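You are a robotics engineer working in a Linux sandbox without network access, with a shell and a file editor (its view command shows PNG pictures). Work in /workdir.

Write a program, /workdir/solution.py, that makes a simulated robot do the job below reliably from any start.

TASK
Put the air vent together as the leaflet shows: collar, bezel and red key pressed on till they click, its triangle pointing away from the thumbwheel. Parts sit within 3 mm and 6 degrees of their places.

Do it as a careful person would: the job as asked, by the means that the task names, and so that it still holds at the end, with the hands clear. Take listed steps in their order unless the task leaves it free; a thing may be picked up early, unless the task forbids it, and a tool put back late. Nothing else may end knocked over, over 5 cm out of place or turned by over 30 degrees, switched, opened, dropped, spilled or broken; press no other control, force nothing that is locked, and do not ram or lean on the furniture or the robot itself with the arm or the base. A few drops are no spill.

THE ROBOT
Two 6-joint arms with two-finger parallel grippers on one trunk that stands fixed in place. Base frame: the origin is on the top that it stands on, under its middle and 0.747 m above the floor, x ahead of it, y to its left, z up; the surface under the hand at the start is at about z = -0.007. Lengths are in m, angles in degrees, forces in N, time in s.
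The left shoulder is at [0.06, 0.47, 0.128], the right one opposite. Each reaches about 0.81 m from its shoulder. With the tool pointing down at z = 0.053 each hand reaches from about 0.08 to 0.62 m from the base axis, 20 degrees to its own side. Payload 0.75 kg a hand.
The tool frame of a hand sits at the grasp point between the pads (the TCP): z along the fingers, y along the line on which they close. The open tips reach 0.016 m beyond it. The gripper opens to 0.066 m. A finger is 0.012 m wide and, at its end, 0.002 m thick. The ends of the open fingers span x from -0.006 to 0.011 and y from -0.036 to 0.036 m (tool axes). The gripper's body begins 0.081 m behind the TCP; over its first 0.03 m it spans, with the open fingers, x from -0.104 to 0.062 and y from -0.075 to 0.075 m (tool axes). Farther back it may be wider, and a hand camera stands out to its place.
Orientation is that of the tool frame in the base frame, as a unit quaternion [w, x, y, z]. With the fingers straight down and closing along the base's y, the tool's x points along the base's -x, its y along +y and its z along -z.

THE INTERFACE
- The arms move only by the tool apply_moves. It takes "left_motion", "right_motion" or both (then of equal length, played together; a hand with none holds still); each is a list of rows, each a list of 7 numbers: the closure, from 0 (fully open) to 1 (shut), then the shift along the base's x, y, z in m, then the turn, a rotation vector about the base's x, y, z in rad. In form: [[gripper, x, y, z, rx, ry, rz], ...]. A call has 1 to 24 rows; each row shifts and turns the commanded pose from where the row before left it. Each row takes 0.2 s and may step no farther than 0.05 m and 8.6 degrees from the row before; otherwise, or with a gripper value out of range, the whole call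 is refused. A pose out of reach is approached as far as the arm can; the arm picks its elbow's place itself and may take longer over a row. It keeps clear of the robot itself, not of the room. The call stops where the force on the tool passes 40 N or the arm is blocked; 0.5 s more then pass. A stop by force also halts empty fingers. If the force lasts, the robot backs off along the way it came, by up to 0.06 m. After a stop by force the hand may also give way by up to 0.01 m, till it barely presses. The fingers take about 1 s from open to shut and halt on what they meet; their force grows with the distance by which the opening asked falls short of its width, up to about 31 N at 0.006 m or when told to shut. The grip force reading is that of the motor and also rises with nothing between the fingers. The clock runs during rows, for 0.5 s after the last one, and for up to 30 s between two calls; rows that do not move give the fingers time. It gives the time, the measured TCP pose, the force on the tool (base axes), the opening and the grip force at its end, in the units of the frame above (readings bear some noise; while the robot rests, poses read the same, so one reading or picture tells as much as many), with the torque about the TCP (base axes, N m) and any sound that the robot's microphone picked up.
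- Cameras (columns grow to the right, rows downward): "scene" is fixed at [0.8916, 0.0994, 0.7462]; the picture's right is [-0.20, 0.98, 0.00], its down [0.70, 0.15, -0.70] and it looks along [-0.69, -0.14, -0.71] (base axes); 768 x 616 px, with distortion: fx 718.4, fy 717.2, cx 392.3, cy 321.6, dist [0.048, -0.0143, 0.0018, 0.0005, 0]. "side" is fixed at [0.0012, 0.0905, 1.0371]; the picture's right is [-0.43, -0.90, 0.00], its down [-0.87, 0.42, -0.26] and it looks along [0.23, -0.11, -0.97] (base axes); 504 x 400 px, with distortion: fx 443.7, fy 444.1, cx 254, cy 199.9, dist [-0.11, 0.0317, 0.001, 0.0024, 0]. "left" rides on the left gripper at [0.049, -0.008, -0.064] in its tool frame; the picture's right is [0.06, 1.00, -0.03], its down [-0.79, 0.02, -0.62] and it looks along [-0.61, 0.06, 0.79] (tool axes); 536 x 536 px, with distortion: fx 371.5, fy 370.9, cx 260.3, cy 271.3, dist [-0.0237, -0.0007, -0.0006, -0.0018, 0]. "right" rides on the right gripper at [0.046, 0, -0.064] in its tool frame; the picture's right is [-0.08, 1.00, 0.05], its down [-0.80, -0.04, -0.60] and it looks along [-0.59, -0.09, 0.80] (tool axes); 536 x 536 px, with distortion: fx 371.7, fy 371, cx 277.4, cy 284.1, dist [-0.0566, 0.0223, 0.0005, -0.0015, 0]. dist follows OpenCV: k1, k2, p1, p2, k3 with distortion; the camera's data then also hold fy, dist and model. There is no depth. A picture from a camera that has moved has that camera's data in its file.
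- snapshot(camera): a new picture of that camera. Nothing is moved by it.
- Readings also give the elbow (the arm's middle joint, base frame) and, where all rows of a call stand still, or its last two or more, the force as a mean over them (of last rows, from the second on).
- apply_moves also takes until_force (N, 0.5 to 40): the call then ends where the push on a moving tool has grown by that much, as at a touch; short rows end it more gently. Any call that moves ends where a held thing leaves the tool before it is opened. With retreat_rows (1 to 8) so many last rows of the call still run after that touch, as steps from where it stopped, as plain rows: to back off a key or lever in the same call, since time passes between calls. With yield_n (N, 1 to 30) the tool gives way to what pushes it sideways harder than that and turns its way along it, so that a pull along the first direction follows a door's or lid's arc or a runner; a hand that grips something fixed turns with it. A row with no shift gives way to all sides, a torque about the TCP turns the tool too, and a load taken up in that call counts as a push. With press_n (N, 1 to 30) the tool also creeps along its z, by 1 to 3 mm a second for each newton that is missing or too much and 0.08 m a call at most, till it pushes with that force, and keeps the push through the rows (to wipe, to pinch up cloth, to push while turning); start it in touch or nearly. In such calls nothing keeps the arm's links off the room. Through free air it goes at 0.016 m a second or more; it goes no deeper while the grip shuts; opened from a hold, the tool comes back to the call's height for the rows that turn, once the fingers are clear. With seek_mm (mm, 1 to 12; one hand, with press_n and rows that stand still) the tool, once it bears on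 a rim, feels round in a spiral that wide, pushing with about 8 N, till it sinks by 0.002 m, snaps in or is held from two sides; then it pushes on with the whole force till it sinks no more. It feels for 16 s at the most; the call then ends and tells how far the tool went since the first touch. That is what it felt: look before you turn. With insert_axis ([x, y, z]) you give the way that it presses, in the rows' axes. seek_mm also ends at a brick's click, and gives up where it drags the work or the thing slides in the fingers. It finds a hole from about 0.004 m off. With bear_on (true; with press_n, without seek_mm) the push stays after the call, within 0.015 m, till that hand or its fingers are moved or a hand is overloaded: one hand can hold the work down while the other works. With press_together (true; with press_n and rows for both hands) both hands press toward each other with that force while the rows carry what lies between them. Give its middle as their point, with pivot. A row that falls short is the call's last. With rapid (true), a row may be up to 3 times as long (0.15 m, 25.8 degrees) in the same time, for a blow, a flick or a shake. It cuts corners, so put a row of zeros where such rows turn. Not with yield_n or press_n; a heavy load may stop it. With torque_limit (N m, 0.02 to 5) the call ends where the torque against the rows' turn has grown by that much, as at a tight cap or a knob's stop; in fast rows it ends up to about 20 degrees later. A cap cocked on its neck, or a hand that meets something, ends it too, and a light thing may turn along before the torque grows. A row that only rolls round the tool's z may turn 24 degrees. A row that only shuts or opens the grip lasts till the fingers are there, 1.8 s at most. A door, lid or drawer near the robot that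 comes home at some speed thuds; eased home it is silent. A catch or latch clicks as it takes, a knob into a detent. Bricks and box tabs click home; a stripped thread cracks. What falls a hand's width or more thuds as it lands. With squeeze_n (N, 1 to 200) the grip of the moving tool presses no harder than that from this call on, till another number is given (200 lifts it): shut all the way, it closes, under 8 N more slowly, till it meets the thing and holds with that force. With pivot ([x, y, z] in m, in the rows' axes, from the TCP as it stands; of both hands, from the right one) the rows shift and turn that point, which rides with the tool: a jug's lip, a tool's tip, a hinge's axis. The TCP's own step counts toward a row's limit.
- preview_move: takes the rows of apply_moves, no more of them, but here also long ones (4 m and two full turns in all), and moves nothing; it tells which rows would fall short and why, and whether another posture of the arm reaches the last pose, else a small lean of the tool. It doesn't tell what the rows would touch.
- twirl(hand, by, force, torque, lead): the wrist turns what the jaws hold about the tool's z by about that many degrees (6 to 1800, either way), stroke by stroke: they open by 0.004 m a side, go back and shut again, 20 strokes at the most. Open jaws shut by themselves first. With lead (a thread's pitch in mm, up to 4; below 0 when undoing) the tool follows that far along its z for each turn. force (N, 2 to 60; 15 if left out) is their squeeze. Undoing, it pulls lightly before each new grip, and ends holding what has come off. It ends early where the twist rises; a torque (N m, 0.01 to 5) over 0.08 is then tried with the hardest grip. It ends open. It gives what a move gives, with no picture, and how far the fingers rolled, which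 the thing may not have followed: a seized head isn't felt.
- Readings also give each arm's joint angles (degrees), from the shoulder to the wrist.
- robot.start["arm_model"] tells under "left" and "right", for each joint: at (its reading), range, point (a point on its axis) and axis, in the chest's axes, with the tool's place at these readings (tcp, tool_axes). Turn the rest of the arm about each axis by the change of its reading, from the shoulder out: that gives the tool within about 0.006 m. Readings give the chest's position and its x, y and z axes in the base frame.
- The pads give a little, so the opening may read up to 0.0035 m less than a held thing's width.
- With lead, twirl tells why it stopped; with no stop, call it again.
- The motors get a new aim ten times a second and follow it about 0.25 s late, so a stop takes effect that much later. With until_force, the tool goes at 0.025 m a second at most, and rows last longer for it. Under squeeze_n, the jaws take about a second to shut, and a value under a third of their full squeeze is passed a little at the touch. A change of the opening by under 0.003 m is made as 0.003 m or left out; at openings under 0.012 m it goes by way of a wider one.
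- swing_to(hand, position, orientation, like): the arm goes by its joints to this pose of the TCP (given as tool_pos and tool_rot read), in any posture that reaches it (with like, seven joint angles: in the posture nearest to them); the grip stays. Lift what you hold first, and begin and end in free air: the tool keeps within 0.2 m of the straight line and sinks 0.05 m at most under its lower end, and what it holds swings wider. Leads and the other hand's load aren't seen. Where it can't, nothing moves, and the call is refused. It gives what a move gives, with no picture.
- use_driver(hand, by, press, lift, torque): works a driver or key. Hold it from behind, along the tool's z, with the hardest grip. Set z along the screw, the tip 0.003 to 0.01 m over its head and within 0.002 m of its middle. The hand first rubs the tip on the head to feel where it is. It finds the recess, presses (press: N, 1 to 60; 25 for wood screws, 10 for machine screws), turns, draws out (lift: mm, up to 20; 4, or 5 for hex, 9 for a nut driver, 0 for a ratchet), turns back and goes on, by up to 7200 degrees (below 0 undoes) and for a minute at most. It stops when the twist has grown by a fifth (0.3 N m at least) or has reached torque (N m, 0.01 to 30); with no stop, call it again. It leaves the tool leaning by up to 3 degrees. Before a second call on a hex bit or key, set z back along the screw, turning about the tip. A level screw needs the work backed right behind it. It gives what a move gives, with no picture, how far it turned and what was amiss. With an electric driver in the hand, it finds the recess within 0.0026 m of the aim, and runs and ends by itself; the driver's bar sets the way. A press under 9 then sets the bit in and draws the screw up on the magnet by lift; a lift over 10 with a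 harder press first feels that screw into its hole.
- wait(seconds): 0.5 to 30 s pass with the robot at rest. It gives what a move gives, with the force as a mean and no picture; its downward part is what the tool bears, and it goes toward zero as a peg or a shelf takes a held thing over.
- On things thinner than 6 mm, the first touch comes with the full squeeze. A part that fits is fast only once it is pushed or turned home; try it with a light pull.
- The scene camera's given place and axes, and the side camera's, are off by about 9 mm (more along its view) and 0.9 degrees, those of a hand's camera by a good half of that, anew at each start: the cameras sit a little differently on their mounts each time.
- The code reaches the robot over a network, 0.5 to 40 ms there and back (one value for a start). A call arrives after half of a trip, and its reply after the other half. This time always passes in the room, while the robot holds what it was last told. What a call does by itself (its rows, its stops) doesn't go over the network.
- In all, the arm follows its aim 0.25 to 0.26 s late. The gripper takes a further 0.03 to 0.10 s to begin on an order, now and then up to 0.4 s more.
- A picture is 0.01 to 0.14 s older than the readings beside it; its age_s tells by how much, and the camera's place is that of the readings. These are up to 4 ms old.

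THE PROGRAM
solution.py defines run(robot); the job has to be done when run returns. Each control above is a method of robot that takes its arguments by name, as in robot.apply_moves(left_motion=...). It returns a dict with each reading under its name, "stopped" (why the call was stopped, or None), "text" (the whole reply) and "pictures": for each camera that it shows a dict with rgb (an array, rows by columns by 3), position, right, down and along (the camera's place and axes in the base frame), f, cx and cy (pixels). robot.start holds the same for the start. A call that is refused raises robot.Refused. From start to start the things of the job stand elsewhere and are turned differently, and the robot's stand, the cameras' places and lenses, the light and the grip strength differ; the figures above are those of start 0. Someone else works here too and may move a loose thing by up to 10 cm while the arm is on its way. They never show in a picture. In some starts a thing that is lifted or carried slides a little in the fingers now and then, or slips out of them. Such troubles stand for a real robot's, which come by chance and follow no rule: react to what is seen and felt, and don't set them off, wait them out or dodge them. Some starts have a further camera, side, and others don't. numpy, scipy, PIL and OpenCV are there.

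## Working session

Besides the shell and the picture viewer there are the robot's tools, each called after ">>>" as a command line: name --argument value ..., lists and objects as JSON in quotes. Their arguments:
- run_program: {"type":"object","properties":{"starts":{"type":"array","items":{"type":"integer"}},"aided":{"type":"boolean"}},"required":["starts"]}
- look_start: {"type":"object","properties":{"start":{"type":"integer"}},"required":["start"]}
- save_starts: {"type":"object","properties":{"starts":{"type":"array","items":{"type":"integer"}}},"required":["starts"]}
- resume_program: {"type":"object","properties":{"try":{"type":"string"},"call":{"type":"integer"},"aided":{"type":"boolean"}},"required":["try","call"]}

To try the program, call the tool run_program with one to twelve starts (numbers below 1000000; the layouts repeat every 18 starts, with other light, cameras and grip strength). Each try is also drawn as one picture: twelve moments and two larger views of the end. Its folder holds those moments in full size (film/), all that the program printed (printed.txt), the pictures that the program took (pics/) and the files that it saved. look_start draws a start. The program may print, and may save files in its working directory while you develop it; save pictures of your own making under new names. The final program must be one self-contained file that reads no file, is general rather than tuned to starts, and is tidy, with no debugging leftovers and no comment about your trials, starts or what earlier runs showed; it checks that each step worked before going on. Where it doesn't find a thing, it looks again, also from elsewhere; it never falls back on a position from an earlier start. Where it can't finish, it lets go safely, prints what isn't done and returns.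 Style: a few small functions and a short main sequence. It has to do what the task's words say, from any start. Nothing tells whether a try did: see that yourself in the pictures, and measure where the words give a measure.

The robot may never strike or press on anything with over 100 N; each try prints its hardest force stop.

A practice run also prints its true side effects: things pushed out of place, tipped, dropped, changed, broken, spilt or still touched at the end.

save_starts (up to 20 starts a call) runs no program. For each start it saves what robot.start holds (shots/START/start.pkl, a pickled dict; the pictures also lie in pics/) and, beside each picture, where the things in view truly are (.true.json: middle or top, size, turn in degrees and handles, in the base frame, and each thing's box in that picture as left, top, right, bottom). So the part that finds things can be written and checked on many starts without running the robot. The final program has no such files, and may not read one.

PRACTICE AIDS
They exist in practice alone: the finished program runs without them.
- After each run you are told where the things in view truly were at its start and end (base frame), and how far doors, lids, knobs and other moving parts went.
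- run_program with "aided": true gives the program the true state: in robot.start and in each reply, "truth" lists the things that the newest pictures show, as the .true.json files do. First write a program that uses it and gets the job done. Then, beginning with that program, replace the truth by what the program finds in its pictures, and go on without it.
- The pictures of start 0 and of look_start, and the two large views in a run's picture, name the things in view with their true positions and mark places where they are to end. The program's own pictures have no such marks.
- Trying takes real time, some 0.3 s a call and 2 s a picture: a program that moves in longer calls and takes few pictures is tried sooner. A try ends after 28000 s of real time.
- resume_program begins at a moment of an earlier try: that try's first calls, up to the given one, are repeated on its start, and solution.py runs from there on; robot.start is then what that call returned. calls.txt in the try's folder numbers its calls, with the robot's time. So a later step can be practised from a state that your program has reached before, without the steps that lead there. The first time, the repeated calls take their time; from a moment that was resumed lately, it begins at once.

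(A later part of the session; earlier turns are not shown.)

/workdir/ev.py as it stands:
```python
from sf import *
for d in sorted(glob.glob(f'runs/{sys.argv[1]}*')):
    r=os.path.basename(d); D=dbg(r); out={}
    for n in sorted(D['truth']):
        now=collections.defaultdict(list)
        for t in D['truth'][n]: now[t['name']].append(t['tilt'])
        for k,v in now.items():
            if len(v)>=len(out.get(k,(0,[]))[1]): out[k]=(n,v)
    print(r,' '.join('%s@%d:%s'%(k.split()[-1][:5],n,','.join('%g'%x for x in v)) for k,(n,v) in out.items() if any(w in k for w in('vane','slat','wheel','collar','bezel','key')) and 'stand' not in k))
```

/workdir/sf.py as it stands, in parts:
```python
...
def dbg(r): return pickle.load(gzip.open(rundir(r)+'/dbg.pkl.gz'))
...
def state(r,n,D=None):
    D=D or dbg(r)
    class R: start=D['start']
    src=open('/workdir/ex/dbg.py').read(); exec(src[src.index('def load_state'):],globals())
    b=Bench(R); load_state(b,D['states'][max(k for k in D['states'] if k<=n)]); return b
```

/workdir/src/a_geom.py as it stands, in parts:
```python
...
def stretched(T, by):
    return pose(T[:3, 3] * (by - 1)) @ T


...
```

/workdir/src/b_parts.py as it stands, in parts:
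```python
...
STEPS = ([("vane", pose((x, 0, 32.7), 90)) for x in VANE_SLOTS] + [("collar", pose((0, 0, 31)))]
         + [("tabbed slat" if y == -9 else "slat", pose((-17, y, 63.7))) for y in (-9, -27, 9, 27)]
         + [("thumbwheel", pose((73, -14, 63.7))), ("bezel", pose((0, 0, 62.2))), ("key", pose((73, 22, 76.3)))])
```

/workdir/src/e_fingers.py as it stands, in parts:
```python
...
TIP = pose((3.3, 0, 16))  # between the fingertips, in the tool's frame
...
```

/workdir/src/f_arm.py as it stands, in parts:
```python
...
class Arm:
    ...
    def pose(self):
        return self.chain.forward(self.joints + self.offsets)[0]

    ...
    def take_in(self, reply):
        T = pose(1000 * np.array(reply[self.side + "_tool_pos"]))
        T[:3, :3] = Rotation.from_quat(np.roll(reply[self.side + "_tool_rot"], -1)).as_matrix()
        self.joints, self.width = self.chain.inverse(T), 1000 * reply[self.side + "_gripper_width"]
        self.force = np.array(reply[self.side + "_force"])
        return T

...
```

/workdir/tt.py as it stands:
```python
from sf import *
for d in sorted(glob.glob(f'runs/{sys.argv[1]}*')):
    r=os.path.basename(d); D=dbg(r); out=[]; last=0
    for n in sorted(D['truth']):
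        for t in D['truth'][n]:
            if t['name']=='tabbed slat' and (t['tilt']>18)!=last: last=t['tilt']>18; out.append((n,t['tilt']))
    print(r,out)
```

View /workdir/v/f.png

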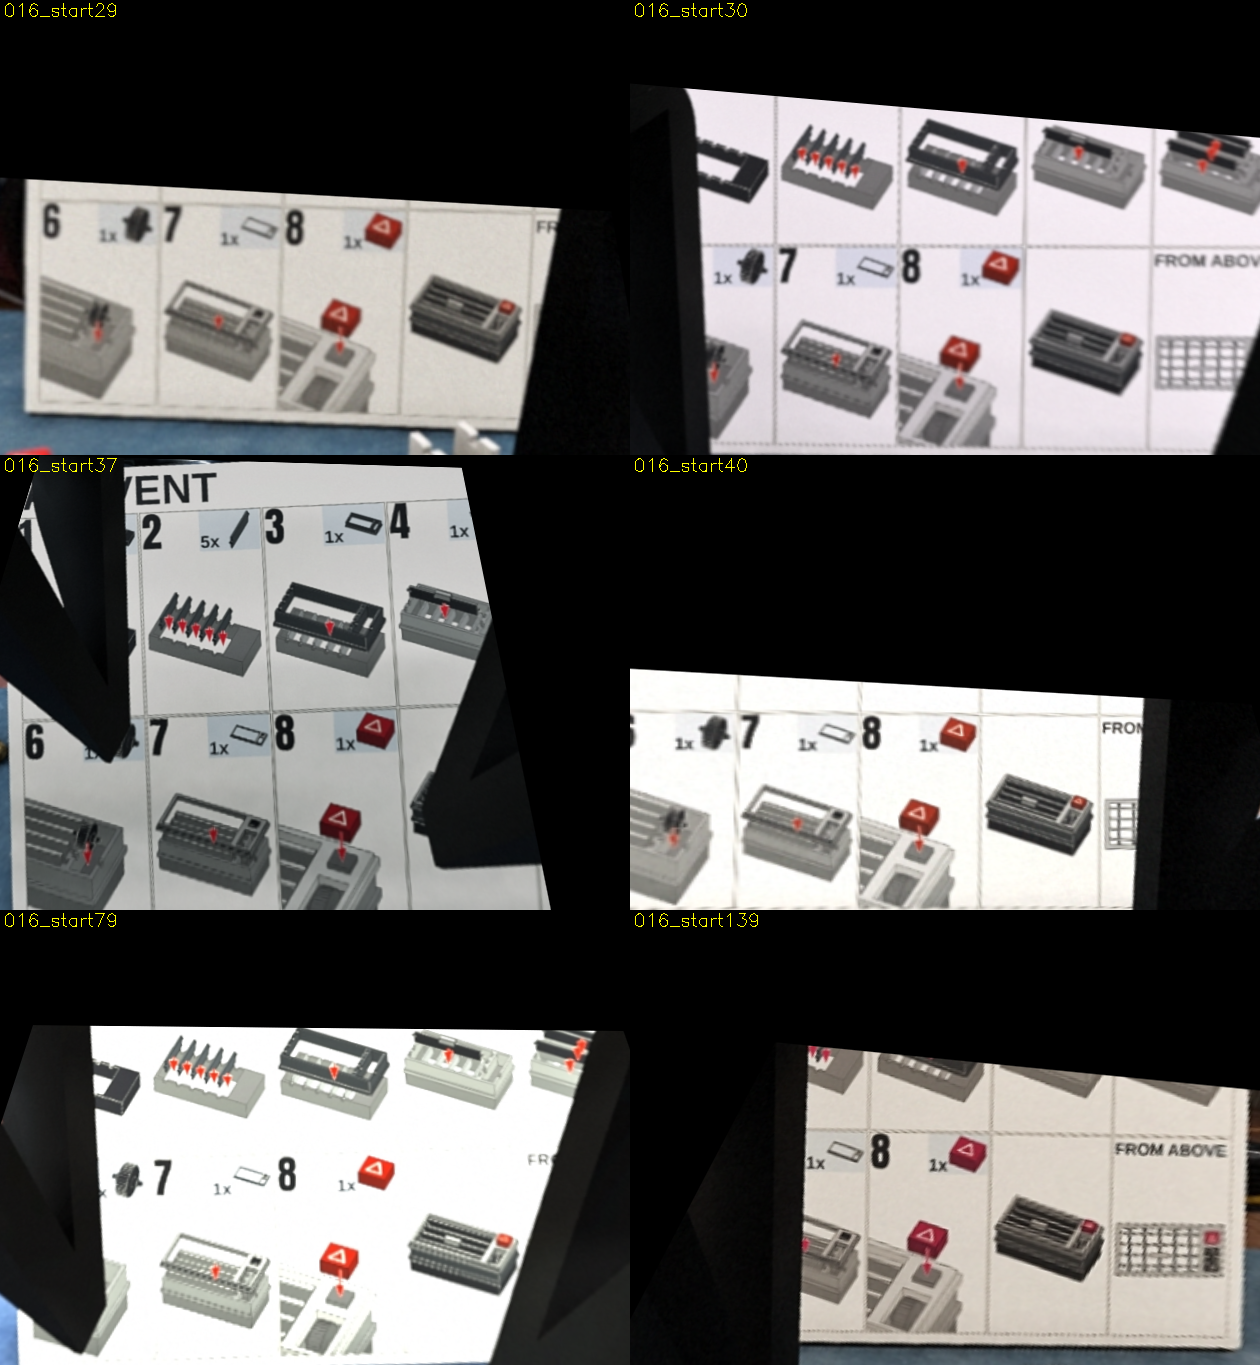

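>>> run_program --starts '[300,301,302,303,304,305,306,307,308,309,310,311]' --aided true

```text
start 300: the program ran to its end; ended at 1070 s after 1018 calls; force stops 0; side effects: none; picture: runs/017_start300/film.png
truly, at the start (base frame, m): short vane middle [0.224, 0.294, 0.011], turned -164.0 degrees; short vane middle [0.232, 0.265, 0.011], turned -164.0 degrees; short vane middle [0.24, 0.237, 0.011], turned -164.0 degrees; short vane middle [0.248, 0.208, 0.011], turned -164.0 degrees; short vane middle [0.256, 0.18, 0.011], turned -164.0 degrees; long slat middle [0.247, -0.247, 0.011], turned 123.0 degrees; tabbed slat middle [0.2, -0.277, 0.014], turned 123.0 degrees; long slat middle [0.177, -0.293, 0.011], turned 123.0 degrees; long slat middle [0.224, -0.262, 0.011], turned 123.0 degrees; thumbwheel middle [0.372, 0.082, 0.007], turned 132.0 degrees; vent collar middle [0.396, 0.252, 0.008], turned 113.0 degrees; vent bezel middle [0.415, -0.375, 0.0], turned 170.0 degrees; hazard key middle [0.119, 0.286, -0.003], turned -16.0 degrees; vent housing middle [0.275, -0.028, 0.015], turned -83.0 degrees; wheel stand middle [0.422, -0.12, 0.004], turned -31.0 degrees; leaflet middle [0.57, -0.058, 0.123], turned -76.0 degrees
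truly, at the end (base frame, m): short vane middle [0.267, 0.035, 0.026], turned -172.0 degrees; short vane middle [0.27, 0.011, 0.026], turned -172.0 degrees; short vane middle [0.273, -0.013, 0.026], turned -172.0 degrees; short vane middle [0.276, -0.037, 0.026], turned -173.0 degrees; short vane middle [0.279, -0.061, 0.026], turned -173.0 degrees; long slat middle [0.282, -0.012, 0.054], turned 98.0 degrees; tabbed slat middle [0.266, -0.013, 0.057], turned 98.0 degrees; long slat middle [0.251, -0.016, 0.055], turned 98.0 degrees; long slat middle [0.298, -0.01, 0.054], turned 97.0 degrees; thumbwheel middle [0.273, -0.093, 0.064], turned 98.0 degrees; vent collar middle [0.276, -0.029, 0.044], turned -82.0 degrees; vent bezel middle [0.212, -0.028, 0.031], turned -84.0 degrees; hazard key middle [0.119, 0.286, -0.003], turned -16.0 degrees; slat stand middle [0.212, -0.27, 0.004], turned -57.0 degrees; vane stand middle [0.239, 0.239, 0.004], turned 16.0 degrees; wheel stand middle [0.422, -0.12, 0.004], turned -31.0 degrees
vane 55 L:2.3 p1.1 i0.5
vane 109 L:0.6 p1.4 i1.3
vane 157 L:0.0 p1.1 i0.8
vane 212 L:0.0 p1.2 i0.6
vane 254 L:0.0 p1.1 i0.6
collar 298 L:1.3 p1.4 i0.5 F10 snap
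tabbed slat 381 R:0.0 p1.9 i0.9
slat 433 R:0.9 p3.1 i2.4
slat 484 R:0.4 p1.6 i0.8
slat 536 R:0.5 p2.1 i0.9
thumbwheel 587 L:2.0 p0.5 R:0.0 p1.5 i0.7
the bezel does not sit right; looking again
the fingers did not close on the bezel; looking again
bezel 677 R:0.9 p4.0 i5.2 R:1.6 p7.2 p12.2 p5.7 p14.7 i2.5 L:1.8 !938
Stopped: the bezel was not found. Not done: bezel, key.
1018 1651

start 301: the program ran to its end; ended at 955 s after 932 calls; force stops 0; side effects: none; picture: runs/017_start301/film.png
truly, at the start (base frame, m): short vane middle [0.151, 0.236, 0.015], turned 127.0 degrees; short vane middle [0.124, 0.216, 0.015], turned 127.0 degrees; short vane middle [0.097, 0.195, 0.015], turned 127.0 degrees; short vane middle [0.07, 0.175, 0.015], turned 127.0 degrees; short vane middle [0.043, 0.154, 0.015], turned 127.0 degrees; long slat middle [0.187, -0.254, 0.015], turned 96.0 degrees; tabbed slat middle [0.25, -0.248, 0.018], turned 96.0 degrees; long slat middle [0.155, -0.257, 0.015], turned 96.0 degrees; long slat middle [0.219, -0.251, 0.015], turned 96.0 degrees; thumbwheel middle [0.384, 0.111, 0.01], turned 175.0 degrees; vent collar middle [0.386, 0.261, 0.011], turned -12.0 degrees; vent bezel middle [0.49, -0.348, 0.002], turned 158.0 degrees; hazard key middle [0.326, 0.033, -0.001], turned 179.0 degrees; vent housing middle [0.228, -0.004, 0.019], turned -88.0 degrees; wheel stand middle [0.368, -0.09, 0.01], turned 96.0 degrees; slat stand middle [0.203, -0.252, 0.007], turned -84.0 degrees
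truly, at the end (base frame, m): short vane middle [0.229, -0.041, 0.031], turned -178.0 degrees; short vane middle [0.228, -0.014, 0.031], turned 2.0 degrees; short vane middle [0.228, 0.013, 0.032], turned 2.0 degrees; short vane middle [0.227, 0.041, 0.032], turned 2.0 degrees; short vane middle [0.226, 0.068, 0.032], turned 2.0 degrees; long slat middle [0.199, 0.012, 0.064], turned 92.0 degrees; tabbed slat middle [0.218, 0.012, 0.068], turned 92.0 degrees; long slat middle [0.257, 0.014, 0.064], turned 92.0 degrees; long slat middle [0.237, 0.013, 0.064], turned 92.0 degrees; thumbwheel middle [0.217, -0.083, 0.068], turned 92.0 degrees; vent collar middle [0.228, -0.005, 0.052], turned -88.0 degrees; vent bezel middle [0.228, -0.005, 0.076], turned -88.0 degrees; hazard key middle [0.255, -0.081, 0.088], turned -89.0 degrees; slat stand middle [0.202, -0.252, 0.007], turned -85.0 degrees; vane stand middle [0.097, 0.195, 0.007], turned -53.0 degrees; detailing brush middle [0.515, 0.477, 0.001], turned -23.0 degrees
vane 55 L:0.1 p1.5 i0.8
vane 100 L:0.0 p1.0 i1.1
vane 151 L:0.0 p0.8 i0.6
vane 200 L:0.0 p0.9 i0.5
vane 244 L:0.0 p1.3 i0.9
collar 287 L:0.8 p8.1 p8.1 p1.8 i1.1 F9 snap
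tabbed slat 440 R:0.8 p0.8 i1.2
slat 494 R:0.3 p3.0 i0.8
slat 548 R:0.1 p6.9 p5.0 p3.3 i2.7
slat 654 R:1.2 p2.2 i1.2
thumbwheel 709 R:1.9 p3.2 i1.9
bezel 769 R:1.1 p1.9 i0.5 F11 snap
key 852 R:3.1 p1.9 i1.0 F22 snap
932 1478

start 302: the program ran to its end; ended at 822 s after 770 calls; force stops 0; side effects: none; picture: runs/017_start302/film.png
truly, at the start (base frame, m): short vane middle [0.191, 0.267, 0.02], turned -155.0 degrees; short vane middle [0.204, 0.24, 0.02], turned -155.0 degrees; short vane middle [0.216, 0.213, 0.02], turned -155.0 degrees; short vane middle [0.229, 0.185, 0.02], turned -155.0 degrees; short vane middle [0.242, 0.158, 0.02], turned -155.0 degrees; long slat middle [0.141, -0.263, 0.02], turned 70.0 degrees; tabbed slat middle [0.167, -0.272, 0.023], turned -110.0 degrees; long slat middle [0.114, -0.253, 0.02], turned 70.0 degrees; long slat middle [0.194, -0.282, 0.02], turned -110.0 degrees; thumbwheel middle [0.108, -0.031, 0.016], turned 174.0 degrees; vent collar middle [0.397, 0.205, 0.017], turned -87.0 degrees; vent bezel middle [0.389, -0.29, 0.009], turned -9.0 degrees; hazard key middle [0.393, 0.078, 0.006], turned -1.0 degrees; vent housing middle [0.258, 0.002, 0.024], turned -87.0 degrees; wheel stand middle [0.422, -0.076, 0.013], turned -132.0 degrees; vane stand middle [0.216, 0.213, 0.013], turned 25.0 degrees
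truly, at the end (base frame, m): short vane middle [0.253, 0.067, 0.035], turned -177.0 degrees; short vane middle [0.255, 0.042, 0.035], turned -177.0 degrees; short vane middle [0.256, 0.018, 0.035], turned -177.0 degrees; short vane middle [0.258, -0.006, 0.035], turned -177.0 degrees; short vane middle [0.259, -0.03, 0.035], turned -177.0 degrees; long slat middle [0.231, 0.016, 0.065], turned 93.0 degrees; tabbed slat middle [0.248, 0.017, 0.067], turned 93.0 degrees; long slat middle [0.264, 0.018, 0.065], turned -87.0 degrees; long slat middle [0.281, 0.02, 0.065], turned 93.0 degrees; thumbwheel middle [0.247, -0.066, 0.067], turned -87.0 degrees; vent collar middle [0.257, 0.002, 0.054], turned -87.0 degrees; vent bezel middle [0.257, 0.002, 0.075], turned -87.0 degrees; hazard key middle [0.281, -0.066, 0.085], turned -87.0 degrees; slat stand middle [0.154, -0.267, 0.013], turned -110.0 degrees; vane stand middle [0.215, 0.217, 0.013], turned 24.0 degrees; detailing brush middle [0.53, 0.488, 0.01], turned -33.0 degrees
vane 55 L:0.2 p1.0 i0.6
vane 102 L:0.0 p1.2 i0.7
vane 148 L:0.0 p1.2 i0.8
vane 192 L:0.0 p1.4 i0.2
vane 234 L:0.0 p0.7 i0.3
collar 277 L:0.0 p2.3 i0.8 F7 snap
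tabbed slat 352 R:1.5 p1.3 i0.7
slat 409 R:1.5 p1.7 i1.2
slat 462 R:1.3 p2.6 i0.8
slat 512 R:1.6 p1.2 i0.8
thumbwheel 568 R:1.6 p0.7 i1.3
bezel 615 R:0.9 p3.4 i0.5 F14 snap
key 704 R:3.9 snap
770 1252

start 303: the program ran to its end; ended at 1397 s after 1294 calls; force stops 0; side effects: none; picture: runs/017_start303/film.png
truly, at the start (base frame, m): short vane middle [0.047, 0.269, 0.017], turned -168.0 degrees; short vane middle [0.054, 0.237, 0.017], turned -168.0 degrees; short vane middle [0.061, 0.204, 0.017], turned -168.0 degrees; short vane middle [0.068, 0.172, 0.017], turned -168.0 degrees; short vane middle [0.075, 0.139, 0.017], turned -168.0 degrees; long slat middle [0.201, -0.32, 0.017], turned 102.0 degrees; tabbed slat middle [0.231, -0.314, 0.02], turned 102.0 degrees; long slat middle [0.17, -0.327, 0.017], turned 102.0 degrees; long slat middle [0.262, -0.307, 0.017], turned 102.0 degrees; thumbwheel middle [0.378, 0.022, 0.012], turned 114.0 degrees; vent collar middle [0.325, 0.272, 0.013], turned -19.0 degrees; vent bezel middle [0.41, -0.255, 0.004], turned -79.0 degrees; hazard key middle [0.142, -0.212, 0.001], turned -78.0 degrees; wheel stand middle [0.345, -0.056, 0.009], turned -75.0 degrees; vent housing middle [0.211, -0.066, 0.021], turned -79.0 degrees; slat stand middle [0.216, -0.317, 0.009], turned -78.0 degrees
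truly, at the end (base frame, m): short vane middle [0.196, 0.004, 0.033], turned -169.0 degrees; short vane middle [0.202, -0.022, 0.033], turned -169.0 degrees; short vane middle [0.207, -0.049, 0.033], turned -169.0 degrees; short vane middle [0.213, -0.075, 0.033], turned -169.0 degrees; short vane middle [0.218, -0.101, 0.033], turned -169.0 degrees; long slat middle [0.168, -0.048, 0.065], turned 102.0 degrees; tabbed slat middle [0.186, -0.045, 0.071], turned 102.0 degrees; long slat middle [0.205, -0.041, 0.071], turned -78.0 degrees; long slat middle [0.223, -0.037, 0.075], turned -78.0 degrees; thumbwheel middle [0.2, -0.136, 0.076], turned 102.0 degrees; vent collar middle [0.202, -0.06, 0.059], turned -78.0 degrees; vent bezel middle [0.197, -0.059, 0.082], turned -78.0 degrees; hazard key middle [0.232, -0.128, 0.104], turned -77.0 degrees; slat stand middle [0.215, -0.316, 0.009], turned -78.0 degrees; vent housing middle [0.211, -0.066, 0.021], turned -79.0 degrees; detailing brush middle [0.512, 0.437, 0.005], turned -96.0 degrees
vane 53 L:2.0 p0.7 i0.7 R:0.0 p2.4 i0.8
vane 141 L:1.8 p3.2 i0.7
vane 186 L:0.1 p1.0 i0.7
vane 231 L:0.0 p1.1 i0.9
vane 276 L:1.1 p1.0 i0.7
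collar 326 L:1.1 p1.4 i0.4 F7 snap
tabbed slat 410 R:0.0 p1.8 i1.7
the slat does not sit right; looking again
slat 460 R:0.4 p4.4 p2.0 i4.0 R:0.5 p2.1 i1.5
slat 613 R:0.9 p1.4 i0.8
slat 673 R:0.3 p4.0 i1.2
thumbwheel 730 R:1.0 p2.2 i1.8
bezel 779 R:0.9 p3.4 i0.5 F9 snap
the key did not click; looking again
the key does not sit right; looking again
neither hand can get at the key; looking again
neither hand can get at the key; looking again
neither hand can get at the key; looking again
neither hand can get at the key; looking again
neither hand can get at the key; looking again
key 863 R:1.2 p0.2 i0.6 F23 R:0.0 p5.6 p4.7 p6.4 p7.0 snap pop pop
Stopped: the key was not found. Not done: key.
1294 1967

start 304: the program ran to its end; ended at 998 s after 967 calls; force stops 0; side effects: none; picture: runs/017_start304/film.png
truly, at the start (base frame, m): short vane middle [0.212, 0.245, 0.012], turned 178.0 degrees; short vane middle [0.211, 0.213, 0.012], turned 178.0 degrees; short vane middle [0.21, 0.182, 0.012], turned 178.0 degrees; short vane middle [0.209, 0.15, 0.012], turned 178.0 degrees; short vane middle [0.208, 0.118, 0.012], turned 178.0 degrees; long slat middle [0.123, -0.234, 0.012], turned -72.0 degrees; tabbed slat middle [0.152, -0.224, 0.015], turned -72.0 degrees; long slat middle [0.18, -0.215, 0.012], turned -72.0 degrees; long slat middle [0.208, -0.206, 0.012], turned -72.0 degrees; thumbwheel middle [0.489, -0.01, 0.008], turned -25.0 degrees; vent collar middle [0.382, 0.165, 0.009], turned -38.0 degrees; vent bezel middle [0.431, -0.26, 0.0], turned 103.0 degrees; hazard key middle [0.297, -0.212, -0.003], turned -82.0 degrees; vent housing middle [0.311, -0.038, 0.017], turned -85.0 degrees; vane stand middle [0.21, 0.182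, 0.005], turned -2.0 degrees; wheel stand middle [0.443, -0.115, 0.005], turned -72.0 degrees
truly, at the end (base frame, m): short vane middle [0.306, 0.029, 0.028], turned -175.0 degrees; short vane middle [0.308, 0.003, 0.028], turned -175.0 degrees; short vane middle [0.31, -0.022, 0.028], turned 5.0 degrees; short vane middle [0.312, -0.048, 0.028], turned 5.0 degrees; short vane middle [0.314, -0.073, 0.028], turned -175.0 degrees; long slat middle [0.283, -0.025, 0.059], turned -85.0 degrees; tabbed slat middle [0.301, -0.022, 0.062], turned -85.0 degrees; long slat middle [0.319, -0.021, 0.059], turned -85.0 degrees; long slat middle [0.336, -0.019, 0.059], turned -85.0 degrees; thumbwheel middle [0.304, -0.111, 0.062], turned -85.0 degrees; vent collar middle [0.311, -0.039, 0.048], turned -85.0 degrees; vent bezel middle [0.311, -0.039, 0.07], turned -85.0 degrees; hazard key middle [0.34, -0.109, 0.082], turned -85.0 degrees; slat stand middle [0.163, -0.221, 0.005], turned -73.0 degrees; vane stand middle [0.21, 0.183, 0.005], turned -2.0 degrees; vent housing middle [0.311, -0.039, 0.017], turned -85.0 degrees
vane 55 L:2.0 p1.5 i0.7 R:0.0 p1.0 i0.5
vane 143 L:2.3 p0.8 i0.7
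vane 195 L:0.6 p0.8 i0.6
vane 241 L:0.0 p4.9 p5.0 p1.1 i0.7
vane 354 L:0.0 p1.4 i0.7
collar 401 L:1.3 p2.1 i0.6 F7 snap
tabbed slat 477 R:0.6 p0.7 i0.7
slat 530 R:0.6 p1.1 i0.5
slat 578 R:0.4 p0.7 i0.5
slat 634 R:0.4 p1.0 i0.5
the fingers did not close on the thumbwheel; looking again
thumbwheel 686 R:1.4 !697 R:2.1 p1.0 i1.7
bezel 771 R:0.9 p7.7 p2.2 i0.3 F13 snap
key 886 R:1.1 p1.3 i0.6 F32 snap
967 1414

start 305: the program ran to its end; ended at 1080 s after 999 calls; force stops 0; side effects: none; picture: runs/017_start305/film.png
truly, at the start (base frame, m): short vane middle [0.248, 0.211, 0.015], turned 165.0 degrees; short vane middle [0.24, 0.181, 0.015], turned 165.0 degrees; short vane middle [0.232, 0.151, 0.015], turned 165.0 degrees; short vane middle [0.225, 0.12, 0.015], turned 165.0 degrees; short vane middle [0.217, 0.09, 0.015], turned 166.0 degrees; long slat middle [0.283, -0.354, 0.015], turned -100.0 degrees; tabbed slat middle [0.226, -0.343, 0.018], turned -100.0 degrees; long slat middle [0.197, -0.338, 0.015], turned 80.0 degrees; long slat middle [0.254, -0.349, 0.015], turned 80.0 degrees; thumbwheel middle [0.109, -0.342, 0.011], turned -151.0 degrees; vent collar middle [0.41, 0.241, 0.012], turned -49.0 degrees; vent bezel middle [0.379, -0.284, 0.003], turned -95.0 degrees; hazard key middle [0.118, -0.139, 0.0], turned -36.0 degrees; slat stand middle [0.24, -0.346, 0.008], turned -100.0 degrees; cleaner bottle middle [0.607, -0.584, 0.097], turned -105.0 degrees; detailing brush middle [0.607, 0.368, 0.005], turned -39.0 degrees
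truly, at the end (base frame, m): short vane middle [0.276, -0.123, 0.031], turned -1.0 degrees; short vane middle [0.277, -0.098, 0.031], turned -1.0 degrees; short vane middle [0.277, -0.072, 0.031], turned -1.0 degrees; short vane middle [0.277, -0.047, 0.031], turned 179.0 degrees; short vane middle [0.277, -0.021, 0.031], turned -1.0 degrees; long slat middle [0.25, -0.072, 0.061], turned 89.0 degrees; tabbed slat middle [0.267, -0.073, 0.064], turned -91.0 degrees; long slat middle [0.302, -0.073, 0.061], turned 89.0 degrees; long slat middle [0.285, -0.073, 0.061], turned 89.0 degrees; thumbwheel middle [0.261, -0.16, 0.064], turned 89.0 degrees; vent collar middle [0.276, -0.089, 0.05], turned -91.0 degrees; vent bezel middle [0.276, -0.089, 0.072], turned -91.0 degrees; hazard key middle [0.296, -0.161, 0.084], turned -91.0 degrees; slat stand middle [0.238, -0.345, 0.008], turned -100.0 degrees; vent housing middle [0.276, -0.089, 0.019], turned -91.0 degrees; vane stand middle [0.233, 0.151, 0.008], turned -14.0 degrees
vane 89 L:2.0 p1.4 i0.6 R:0.0 p1.9 i0.5
vane 182 L:2.0 p1.2 i0.4 R:0.0 p1.6 i0.6
vane 274 L:2.0 p1.0 i0.6 R:0.0 p1.8 i0.4
vane 362 L:1.1 p0.7 i0.7
vane 408 L:0.0 p1.0 i0.5
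collar 455 L:1.4 p2.4 i1.7 F9 snap
tabbed slat 532 R:0.6 p14.3 p1.5 i0.6
slat 611 R:0.4 p1.5 i0.3
slat 664 R:0.0 p0.8 i0.9
slat 712 R:1.0 p2.1 i1.4
thumbwheel 761 R:1.9 p4.7 p2.9 i1.0
bezel 837 R:0.9 p1.4 i0.2 F11 snap
key 921 R:0.2 p0.9 i1.5 F33 snap
999 1539

start 306: the program ran to its end; ended at 856 s after 822 calls; force stops 0; side effects: none; picture: runs/017_start306/film.png
truly, at the start (base frame, m): short vane middle [0.292, 0.276, 0.014], turned 177.0 degrees; short vane middle [0.29, 0.244, 0.014], turned 177.0 degrees; short vane middle [0.288, 0.212, 0.014], turned 177.0 degrees; short vane middle [0.286, 0.18, 0.014], turned 177.0 degrees; short vane middle [0.284, 0.147, 0.014], turned 177.0 degrees; long slat middle [0.204, -0.237, 0.014], turned 77.0 degrees; tabbed slat middle [0.234, -0.244, 0.017], turned -103.0 degrees; long slat middle [0.175, -0.23, 0.014], turned 77.0 degrees; long slat middle [0.263, -0.251, 0.014], turned -103.0 degrees; thumbwheel middle [0.161, -0.095, 0.01], turned -39.0 degrees; vent collar middle [0.435, 0.183, 0.011], turned -102.0 degrees; vent bezel middle [0.432, -0.256, 0.002], turned -95.0 degrees; hazard key middle [0.49, -0.087, -0.001], turned 54.0 degrees; vane stand middle [0.288, 0.212, 0.007], turned -3.0 degrees; vent housing middle [0.297, -0.002, 0.019], turned -90.0 degrees; slat stand middle [0.219, -0.24, 0.007], turned -103.0 degrees
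truly, at the end (base frame, m): short vane middle [0.298, 0.067, 0.03], turned 179.0 degrees; short vane middle [0.298, 0.041, 0.03], turned 179.0 degrees; short vane middle [0.298, 0.015, 0.03], turned 179.0 degrees; short vane middle [0.297, -0.011, 0.03], turned 179.0 degrees; short vane middle [0.296, -0.037, 0.03], turned -1.0 degrees; long slat middle [0.306, 0.014, 0.062], turned 89.0 degrees; tabbed slat middle [0.288, 0.015, 0.065], turned -91.0 degrees; long slat middle [0.324, 0.014, 0.062], turned -91.0 degrees; long slat middle [0.27, 0.015, 0.062], turned -91.0 degrees; thumbwheel middle [0.281, -0.075, 0.065], turned 89.0 degrees; vent collar middle [0.297, -0.002, 0.05], turned -91.0 degrees; vent bezel middle [0.297, -0.002, 0.073], turned -91.0 degrees; hazard key middle [0.318, -0.076, 0.084], turned -89.0 degrees; slat stand middle [0.217, -0.239, 0.007], turned -103.0 degrees; vane stand middle [0.289, 0.212, 0.007], turned -3.0 degrees; vent housing middle [0.297, -0.002, 0.019], turned -91.0 degrees
vane 55 L:1.2 p3.8 i0.6
vane 103 L:0.0 p1.2 i0.8
vane 150 L:0.0 p1.1 i0.9
vane 199 L:0.0 p1.3 i0.7
vane 245 L:0.0 p3.3 i0.3
collar 290 L:0.8 p1.5 i0.3 F9 snap
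tabbed slat 369 R:1.2 p1.8 i0.6
slat 421 R:0.6 p1.2 i0.8
slat 472 R:1.5 p1.2 i0.7
slat 522 R:1.4 p1.6 i0.7
the fingers did not close on the thumbwheel; looking again
thumbwheel 573 R:0.0 !584 R:0.8 p1.3 i1.2
bezel 663 R:0.9 p2.4 i1.3 F8 snap
key 740 R:2.2 p2.3 i0.7 F20 snap
822 1272

start 307: the program ran to its end; ended at 989 s after 826 calls; force stops 0; side effects: none; picture: runs/017_start307/film.png
truly, at the start (base frame, m): short vane middle [0.035, 0.251, 0.013], turned 170.0 degrees; short vane middle [0.029, 0.219, 0.013], turned 170.0 degrees; short vane middle [0.024, 0.187, 0.013], turned 170.0 degrees; short vane middle [0.018, 0.155, 0.013], turned 170.0 degrees; short vane middle [0.013, 0.123, 0.013], turned 170.0 degrees; long slat middle [0.27, -0.266, 0.013], turned 129.0 degrees; tabbed slat middle [0.222, -0.304, 0.016], turned 129.0 degrees; long slat middle [0.198, -0.323, 0.013], turned 129.0 degrees; long slat middle [0.246, -0.285, 0.013], turned 129.0 degrees; thumbwheel middle [0.06, -0.072, 0.008], turned -3.0 degrees; vent collar middle [0.194, 0.245, 0.009], turned -73.0 degrees; vent bezel middle [0.449, -0.265, 0.0], turned -178.0 degrees; hazard key middle [0.275, 0.025, -0.003], turned -82.0 degrees; leaflet middle [0.478, 0.089, 0.123], turned -76.0 degrees; wheel stand middle [0.313, -0.073, 0.005], turned -96.0 degrees; vent housing middle [0.156, -0.005, 0.017], turned -76.0 degrees
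truly, at the end (base frame, m): short vane middle [0.165, -0.039, 0.029], turned 13.0 degrees; short vane middle [0.158, -0.014, 0.029], turned 13.0 degrees; short vane middle [0.153, 0.012, 0.029], turned 13.0 degrees; long slat middle [0.179, 0.017, 0.061], turned 103.0 degrees; tabbed slat middle [0.143, 0.009, 0.064], turned 103.0 degrees; long slat middle [0.161, 0.013, 0.061], turned -77.0 degrees; long slat middle [0.125, 0.005, 0.061], turned 103.0 degrees; thumbwheel middle [0.159, -0.08, 0.064], turned -77.0 degrees; vent collar middle [0.156, -0.005, 0.049], turned -77.0 degrees; vent bezel middle [0.156, -0.005, 0.072], turned -77.0 degrees; hazard key middle [0.195, -0.072, 0.083], turned -75.0 degrees; slat stand middle [0.233, -0.294, 0.005], turned -52.0 degrees; detailing brush middle [0.425, 0.447, 0.001], turned -81.0 degrees; wheel stand middle [0.313, -0.073, 0.005], turned -96.0 degrees; vane stand middle [0.024, 0.188, 0.005], turned -9.0 degrees; leaflet middle [0.478, 0.089, 0.123], turned -76.0 degrees
vane 85 L:0.5 p1.6 i0.7
vane 130 L:0.0 p3.4 i0.9
vane 174 L:0.0 p1.1 i0.7
vane 222 L:0.0 p0.5 i0.2
vane 274 L:2.2 p0.5 i0.5
collar 323 L:0.0 p2.1 i0.5 F12 snap
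tabbed slat 404 R:0.0 p1.2 i0.8
slat 458 R:0.4 p1.2 i1.3
slat 509 R:1.3 p2.1 i1.3
slat 565 R:0.4 p1.8 i2.6
thumbwheel 616 R:2.4 p1.1 i0.8
bezel 663 R:1.5 p1.1 i0.3 F9 snap
key 752 R:0.9 p0.4 i1.2 F18 snap
826 1369

start 308: the program ran to its end; ended at 907 s after 848 calls; force stops 0; side effects: none; picture: runs/017_start308/film.png
truly, at the start (base frame, m): short vane middle [0.249, 0.249, 0.016], turned 136.0 degrees; short vane middle [0.226, 0.226, 0.016], turned 136.0 degrees; short vane middle [0.203, 0.202, 0.016], turned 136.0 degrees; short vane middle [0.181, 0.179, 0.016], turned 136.0 degrees; short vane middle [0.158, 0.155, 0.016], turned 136.0 degrees; long slat middle [0.26, -0.362, 0.016], turned -113.0 degrees; tabbed slat middle [0.204, -0.339, 0.019], turned -113.0 degrees; long slat middle [0.175, -0.327, 0.016], turned 67.0 degrees; long slat middle [0.232, -0.351, 0.016], turned 67.0 degrees; thumbwheel middle [0.08, -0.183, 0.012], turned 102.0 degrees; vent collar middle [0.425, 0.129, 0.013], turned -96.0 degrees; vent bezel middle [0.403, -0.315, 0.004], turned 94.0 degrees; hazard key middle [0.387, -0.064, 0.001], turned 10.0 degrees; vent housing middle [0.259, -0.055, 0.021], turned -94.0 degrees; vane stand middle [0.203, 0.202, 0.008], turned -44.0 degrees; cleaner bottle middle [0.6, -0.62, 0.092], turned -99.0 degrees
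truly, at the end (base frame, m): short vane middle [0.255, -0.09, 0.032], turned -4.0 degrees; short vane middle [0.258, -0.064, 0.032], turned -4.0 degrees; short vane middle [0.26, -0.038, 0.032], turned -4.0 degrees; short vane middle [0.263, -0.012, 0.032], turned -4.0 degrees; short vane middle [0.264, 0.015, 0.032], turned -5.0 degrees; long slat middle [0.287, -0.04, 0.064], turned 85.0 degrees; tabbed slat middle [0.25, -0.038, 0.067], turned -95.0 degrees; long slat middle [0.269, -0.039, 0.064], turned 85.0 degrees; long slat middle [0.232, -0.036, 0.064], turned 86.0 degrees; thumbwheel middle [0.238, -0.127, 0.067], turned -94.0 degrees; vent collar middle [0.259, -0.055, 0.052], turned -94.0 degrees; vent bezel middle [0.259, -0.055, 0.075], turned -94.0 degrees; hazard key middle [0.275, -0.131, 0.087], turned -93.0 degrees; slat stand middle [0.218, -0.344, 0.008], turned -113.0 degrees; vane stand middle [0.204, 0.202, 0.008], turned -44.0 degrees; wheel stand middle [0.384, -0.145, 0.008], turned -59.0 degrees
vane 55 L:2.0 p1.0 i0.9 R:0.0 p1.4 i0.7
vane 142 L:1.8 p1.0 i0.8
vane 189 L:0.3 p1.0 i0.9
vane 234 L:0.0 p0.8 i0.7
vane 287 L:0.0 p0.5 i0.5
collar 335 L:1.0 p1.9 i0.4 F14 snap
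tabbed slat 416 R:1.2 p1.6 i0.6
slat 468 R:0.4 p2.6 i0.3
slat 519 R:1.1 p1.2 i0.4
slat 571 R:0.7 p1.0 i0.9
thumbwheel 626 R:0.0 p3.0 i3.0
bezel 674 R:0.9 p2.3 i0.5 F10 snap
key 761 R:1.7 p1.3 i0.8 F27 snap
848 1362

start 309: the program ran to its end; ended at 996 s after 971 calls; force stops 0; side effects: none; picture: runs/017_start309/film.png
truly, at the start (base frame, m): short vane middle [0.044, 0.276, 0.017], turned -124.0 degrees; short vane middle [0.072, 0.257, 0.017], turned -124.0 degrees; short vane middle [0.101, 0.238, 0.017], turned -124.0 degrees; short vane middle [0.129, 0.219, 0.017], turned -124.0 degrees; short vane middle [0.157, 0.2, 0.017], turned -123.0 degrees; long slat middle [0.169, -0.242, 0.017], turned 118.0 degrees; tabbed slat middle [0.197, -0.227, 0.02], turned 118.0 degrees; long slat middle [0.141, -0.257, 0.017], turned 118.0 degrees; long slat middle [0.226, -0.212, 0.017], turned 117.0 degrees; thumbwheel middle [0.355, -0.105, 0.012], turned 81.0 degrees; vent collar middle [0.352, 0.306, 0.013], turned 98.0 degrees; vent bezel middle [0.381, -0.303, 0.004], turned -76.0 degrees; hazard key middle [0.44, -0.099, 0.001], turned -14.0 degrees; vent housing middle [0.264, 0.018, 0.022], turned -80.0 degrees; wheel stand middle [0.406, 0.015, 0.009], turned -40.0 degrees; leaflet middle [0.59, 0.09, 0.127], turned -80.0 degrees
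truly, at the end (base frame, m): short vane middle [0.251, 0.09, 0.034], turned -170.0 degrees; short vane middle [0.256, 0.063, 0.034], turned -170.0 degrees; short vane middle [0.261, 0.036, 0.034], turned -170.0 degrees; short vane middle [0.266, 0.008, 0.034], turned -170.0 degrees; short vane middle [0.271, -0.019, 0.034], turned -170.0 degrees; long slat middle [0.27, 0.038, 0.067], turned -80.0 degrees; tabbed slat middle [0.252, 0.034, 0.07], turned 100.0 degrees; long slat middle [0.232, 0.03, 0.067], turned -80.0 degrees; long slat middle [0.289, 0.041, 0.067], turned 100.0 degrees; thumbwheel middle [0.263, -0.061, 0.07], turned -80.0 degrees; vent collar middle [0.264, 0.018, 0.055], turned -80.0 degrees; vent bezel middle [0.264, 0.018, 0.079], turned -80.0 degrees; hazard key middle [0.301, -0.055, 0.091], turned -79.0 degrees; slat stand middle [0.183, -0.235, 0.009], turned -63.0 degrees; vane stand middle [0.099, 0.239, 0.009], turned 58.0 degrees; detailing brush middle [0.521, 0.448, 0.004], turned -66.0 degrees
vane 55 L:0.0 p0.9 i0.7
vane 104 L:0.0 p1.5 i0.6
vane 147 L:0.0 p1.7 i0.9
vane 190 L:0.5 p3.4 i1.0
vane 233 L:0.6 p0.9 i0.7
collar 274 L:0.0 p3.9 i0.3 F10 snap
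tabbed slat 351 R:1.1 p1.5 i1.1
slat 405 R:0.4 p2.4 i1.0
slat 456 R:0.9 p1.6 i0.8
slat 512 R:1.0 p1.6 i1.0
thumbwheel 564 R:0.0 p4.8 p8.1 p6.5 p0.7 R:0.6 p1.2 i0.8
bezel 725 R:0.9 p18.0 p3.3 i0.1 F11 snap
key 839 R:0.1 p4.9 p4.1 p0.9 i0.4 F23 snap
971 1534

start 310: the program ran to its end; ended at 791 s after 755 calls; force stops 0; side effects: none; picture: runs/017_start310/film.png
truly, at the start (base frame, m): short vane middle [0.184, -0.369, 0.01], turned 21.0 degrees; short vane middle [0.174, -0.341, 0.01], turned 21.0 degrees; short vane middle [0.163, -0.313, 0.01], turned -159.0 degrees; short vane middle [0.152, -0.285, 0.01], turned 21.0 degrees; short vane middle [0.142, -0.257, 0.01], turned -160.0 degrees; long slat middle [0.132, 0.228, 0.01], turned -87.0 degrees; tabbed slat middle [0.104, 0.227, 0.013], turned 93.0 degrees; long slat middle [0.16, 0.23, 0.01], turned -87.0 degrees; long slat middle [0.076, 0.225, 0.01], turned 93.0 degrees; thumbwheel middle [0.298, -0.016, 0.006], turned -46.0 degrees; vent collar middle [0.334, 0.241, 0.007], turned -102.0 degrees; vent bezel middle [0.372, -0.292, -0.001], turned 0.0 degrees; hazard key middle [0.06, -0.148, -0.004], turned 133.0 degrees; detailing brush middle [0.532, 0.398, 0.0], turned -94.0 degrees; vane stand middle [0.163, -0.313, 0.003], turned -159.0 degrees; cleaner bottle middle [0.507, -0.52, 0.083], turned -64.0 degrees
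truly, at the end (base frame, m): short vane middle [0.208, -0.003, 0.025], turned 180.0 degrees; short vane middle [0.208, -0.027, 0.025], turned 180.0 degrees; short vane middle [0.208, -0.052, 0.025], turned 0.0 degrees; long slat middle [0.183, -0.028, 0.054], turned -90.0 degrees; tabbed slat middle [0.2, -0.028, 0.057], turned 90.0 degrees; long slat middle [0.234, -0.028, 0.054], turned -90.0 degrees; long slat middle [0.217, -0.028, 0.054], turned 90.0 degrees; thumbwheel middle [0.367, 0.026, 0.003], turned -94.0 degrees; vent collar middle [0.208, -0.043, 0.044], turned -90.0 degrees; vent bezel middle [0.372, -0.292, -0.001], turned 0.0 degrees; hazard key middle [0.06, -0.148, -0.004], turned 133.0 degrees; vane stand middle [0.165, -0.313, 0.003], turned -159.0 degrees; slat stand middle [0.119, 0.226, 0.003], turned 93.0 degrees; cleaner bottle middle [0.507, -0.52, 0.083], turned -64.0 degrees; detailing brush middle [0.532, 0.398, 0.0], turned -94.0 degrees; vent housing middle [0.208, -0.043, 0.014], turned -90.0 degrees
vane 55 R:1.2 p5.8 p0.9 i0.5
vane 126 R:1.3 p5.7 p0.6 i0.4
vane 197 R:0.9 p1.7 i0.9
vane 242 R:0.6 p1.1 i0.6
vane 284 R:0.1 p1.5 i0.6
collar 326 L:0.8 p2.2 i0.5 F8 snap
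tabbed slat 404 L:0.0 p3.5 i1.4
slat 457 L:0.5 p4.4 p1.6 i0.8
slat 534 L:0.4 p4.1 p2.4 i1.3
slat 618 L:0.5 p2.7 i0.6
the thumbwheel is not where it was; looking again
thumbwheel 672 R:0.6 !675
Stopped: the thumbwheel was not found. Not done: thumbwheel, bezel, key.
755 1169

start 311: the program ran to its end; ended at 944 s after 905 calls; force stops 0; side effects: none; picture: runs/017_start311/film.png
truly, at the start (base frame, m): short vane middle [0.159, -0.212, 0.012], turned 165.0 degrees; short vane middle [0.15, -0.243, 0.012], turned 165.0 degrees; short vane middle [0.142, -0.274, 0.012], turned 165.0 degrees; short vane middle [0.134, -0.304, 0.012], turned 165.0 degrees; short vane middle [0.125, -0.335, 0.012], turned 165.0 degrees; long slat middle [0.134, 0.224, 0.012], turned 92.0 degrees; tabbed slat middle [0.163, 0.225, 0.015], turned -88.0 degrees; long slat middle [0.104, 0.223, 0.012], turned 92.0 degrees; long slat middle [0.193, 0.225, 0.012], turned -88.0 degrees; thumbwheel middle [0.137, -0.075, 0.008], turned 92.0 degrees; vent collar middle [0.401, 0.222, 0.009], turned -89.0 degrees; vent bezel middle [0.371, -0.31, 0.0], turned -81.0 degrees; hazard key middle [0.151, 0.064, -0.003], turned -91.0 degrees; vent housing middle [0.252, -0.039, 0.017], turned -94.0 degrees; wheel stand middle [0.397, -0.052, 0.005], turned -144.0 degrees; leaflet middle [0.574, -0.093, 0.124], turned -91.0 degrees
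truly, at the end (base frame, m): short vane middle [0.257, 0.028, 0.028], turned 176.0 degrees; short vane middle [0.255, 0.002, 0.028], turned -4.0 degrees; short vane middle [0.253, -0.023, 0.028], turned -4.0 degrees; short vane middle [0.251, -0.049, 0.028], turned -4.0 degrees; short vane middle [0.25, -0.074, 0.028], turned 176.0 degrees; long slat middle [0.226, -0.021, 0.059], turned 86.0 degrees; tabbed slat middle [0.244, -0.022, 0.062], turned -94.0 degrees; long slat middle [0.279, -0.026, 0.059], turned 86.0 degrees; long slat middle [0.262, -0.024, 0.059], turned -94.0 degrees; thumbwheel middle [0.232, -0.11, 0.062], turned -94.0 degrees; vent collar middle [0.252, -0.04, 0.048], turned -94.0 degrees; vent bezel middle [0.252, -0.04, 0.07], turned -94.0 degrees; hazard key middle [0.268, -0.114, 0.081], turned -93.0 degrees; vane stand middle [0.142, -0.274, 0.005], turned -14.0 degrees; slat stand middle [0.149, 0.223, 0.005], turned -88.0 degrees; vent housing middle [0.252, -0.04, 0.017], turned -94.0 degrees
vane 55 R:0.0 p4.3 p1.3 i1.5
vane 133 R:0.0 p1.2 i0.7
vane 184 R:0.7 p2.3 i0.4
vane 228 R:2.1 p3.3 i0.3
vane 283 R:4.5 p2.0 i0.5
collar 330 L:0.8 p2.4 i1.3 F9 snap
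tabbed slat 404 L:0.0 p1.7 i0.6
slat 463 L:0.4 p6.1 p7.3 p3.4 i0.3
slat 572 L:0.4 p0.9 i0.6
slat 619 L:0.5 p1.2 i0.6
thumbwheel 668 R:0.0 p1.9 i2.5
bezel 716 R:0.9 p2.4 i0.7 F14 snap
the key is not where it was; looking again
key 800 R:1.0 !804 R:2.0 p1.5 i1.9 F26 snap
905 1392
```

```bash
cd /workdir && python3 ev.py 017 | cut -c1-150; python3 tt.py 017 | grep -v '\[\]'; cat > kp.py <<'E'
from sf import *
for d in sorted(sum((glob.glob(f'runs/{a}*') for a in sys.argv[2:]),[])):
    r=os.path.basename(d); D=dbg(r); n0=[m[0] for m in D['misfit'] if m[2]==sys.argv[1] and m[1]=='inspect']
    if not n0: continue
    b=state(r,n0[0],D); H=inv(b.housing.pose@stretched(dict(STEPS)[sys.argv[1]],b.scale)); out=[]; first=None
    for n,_,k,o in D['moves']:
        for arm in b.arms:
            if n0[0]<n<n0[0]+45 and len(k.get(arm.side+'_motion',[]))==3:
                arm.take_in(o); T=H@arm.pose@TIP; out.append('%.0f,%.0f,%.0f'%tuple(H[:3,:3]@arm.force)+('*' if 'heard' in o else ''))
                if first is None: first=T[:3,3]
    print(r[4:],np.round(first),np.round(T[:3,3]),' '.join(out))
E
python3 kp.py key 016 017
```

```text
017_start300 vane@1018:0,0,0,0,0 slat@1018:0,34,0 slat@1018:56 thumb@1018:72 colla@1018:0 bezel@1018:61 key@1018:0
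017_start301 vane@932:0,0,0,0,0 slat@932:0,0,0 slat@932:0 thumb@932:0 colla@932:0 bezel@932:0 key@932:0
017_start302 vane@770:0,0,0,0,0 slat@770:0,0,0 slat@770:0 thumb@770:0 colla@770:0 bezel@770:0 key@770:0
017_start303 vane@1294:1,0,0,0,0 slat@1294:13,11,11 slat@1294:11 thumb@1294:55 colla@1294:11 bezel@1294:11 key@1294:11
017_start304 vane@967:0,0,0,0,0 slat@967:0,0,0 slat@967:0 thumb@967:90 colla@967:0 bezel@967:0 key@967:0
017_start305 vane@999:0,0,0,0,0 slat@999:0,0,0 slat@999:0 thumb@999:0 colla@999:0 bezel@999:0 key@999:0
017_start306 vane@822:0,0,0,0,0 slat@822:0,0,0 slat@822:0 thumb@822:0 colla@822:0 bezel@822:0 key@822:0
017_start307 vane@787:0,0,0,0,0 slat@826:0,0,0 slat@826:0 thumb@826:0 colla@826:0 bezel@826:0 key@826:0
017_start308 vane@848:0,0,0,0,0 slat@848:0,0,0 slat@848:0 thumb@848:0 colla@848:0 bezel@848:0 key@848:0
017_start309 vane@971:0,0,0,0,0 slat@971:0,0,0 slat@971:0 thumb@971:90 colla@971:0 bezel@971:0 key@971:0
017_start310 vane@744:0,0,0,0,0 slat@755:0,0,0 slat@755:0 thumb@755:57 colla@755:0 bezel@755:0 key@755:0
017_start311 vane@905:0,0,0,0,0 slat@905:0,0,0 slat@905:0 thumb@905:0 colla@905:0 bezel@905:0 key@905:0
017_start300 [(891, 37), (910, 1), (921, 66)]
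start139 [-1.  1. 16.] [-0. -1. 16.] -3,2,3 -3,3,7 2,-1,7 -4,1,13 -9,4,18 -10,4,23* 6,-2,-3
start29 [-0.  0. 17.] [ 3. -0. 15.] -5,4,4 -1,-1,6 -7,6,14 -6,1,15 -8,3,20*
start30 [ 1.  0. 14.] [ 1. -1. 15.] -5,5,3 -4,4,6 0,-1,10 -1,-1,15 -4,2,19 -8,4,22* -3,3,0
start37 [-0.  1. 16.] [ 1.  0. 14.] -1,1,4 -6,4,7 -2,-2,9 -6,1,13*
start79 [ 1.  0. 15.] [ 0. -2. 15.] -1,2,4 -1,0,7 -0,-2,11 -6,3,16 -5,1,20 -2,-1,25 -5,2,28* 1,-2,-2
start301 [ 2.  0. 15.] [ 1. -1. 15.] -2,1,1 -0,-1,4 -2,-0,9 -10,6,16 -11,5,20 -10,3,22* -1,1,0
start303 [ 1.  0. 16.] [ 2.  0. 15.] 4,-5,0 -1,-1,4 -1,-3,9 -4,1,14 -5,1,23*
start304 [ 3.  0. 15.] [ 3.  0. 16.] -1,-0,0 -7,6,7 -5,2,13 -5,3,15 -3,-0,19 -5,2,24 -10,6,32 4,-5,0*
start305 [ 2.  1. 15.] [ 4.  1. 16.] -2,0,0 0,-1,5 -2,-1,8 -3,0,14 -4,1,17 -6,4,25 -5,1,30 -7,1,33 2,-1,0
start306 [ 1. -0. 16.] [ 3.  0. 15.] -4,3,4 -3,2,6 -2,-1,10 -7,2,16 -7,2,20*
start307 [ 0.  0. 16.] [ 3. -0. 14.] -3,2,4 -8,5,9 -10,6,13 -5,0,12 -10,3,18*
start308 [ 1.  0. 16.] [ 1. -2. 15.] -2,1,2 -4,3,5 -6,3,9 -4,1,13 -11,4,21 -10,3,24 -8,3,27* -2,2,1
start309 [ 2. -0. 15.] [ 2. -1. 15.] -3,1,3 -5,3,6 -5,4,10 -5,-0,14 -12,7,21 -9,3,23* 3,-3,-2
start311 [ 1.  1. 15.] [ 3. -0. 15.] -3,0,3 -0,-2,4 -0,-3,7 -3,-0,14 -8,2,20 -6,-0,22 -12,2,26* 4,-2,-1
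```

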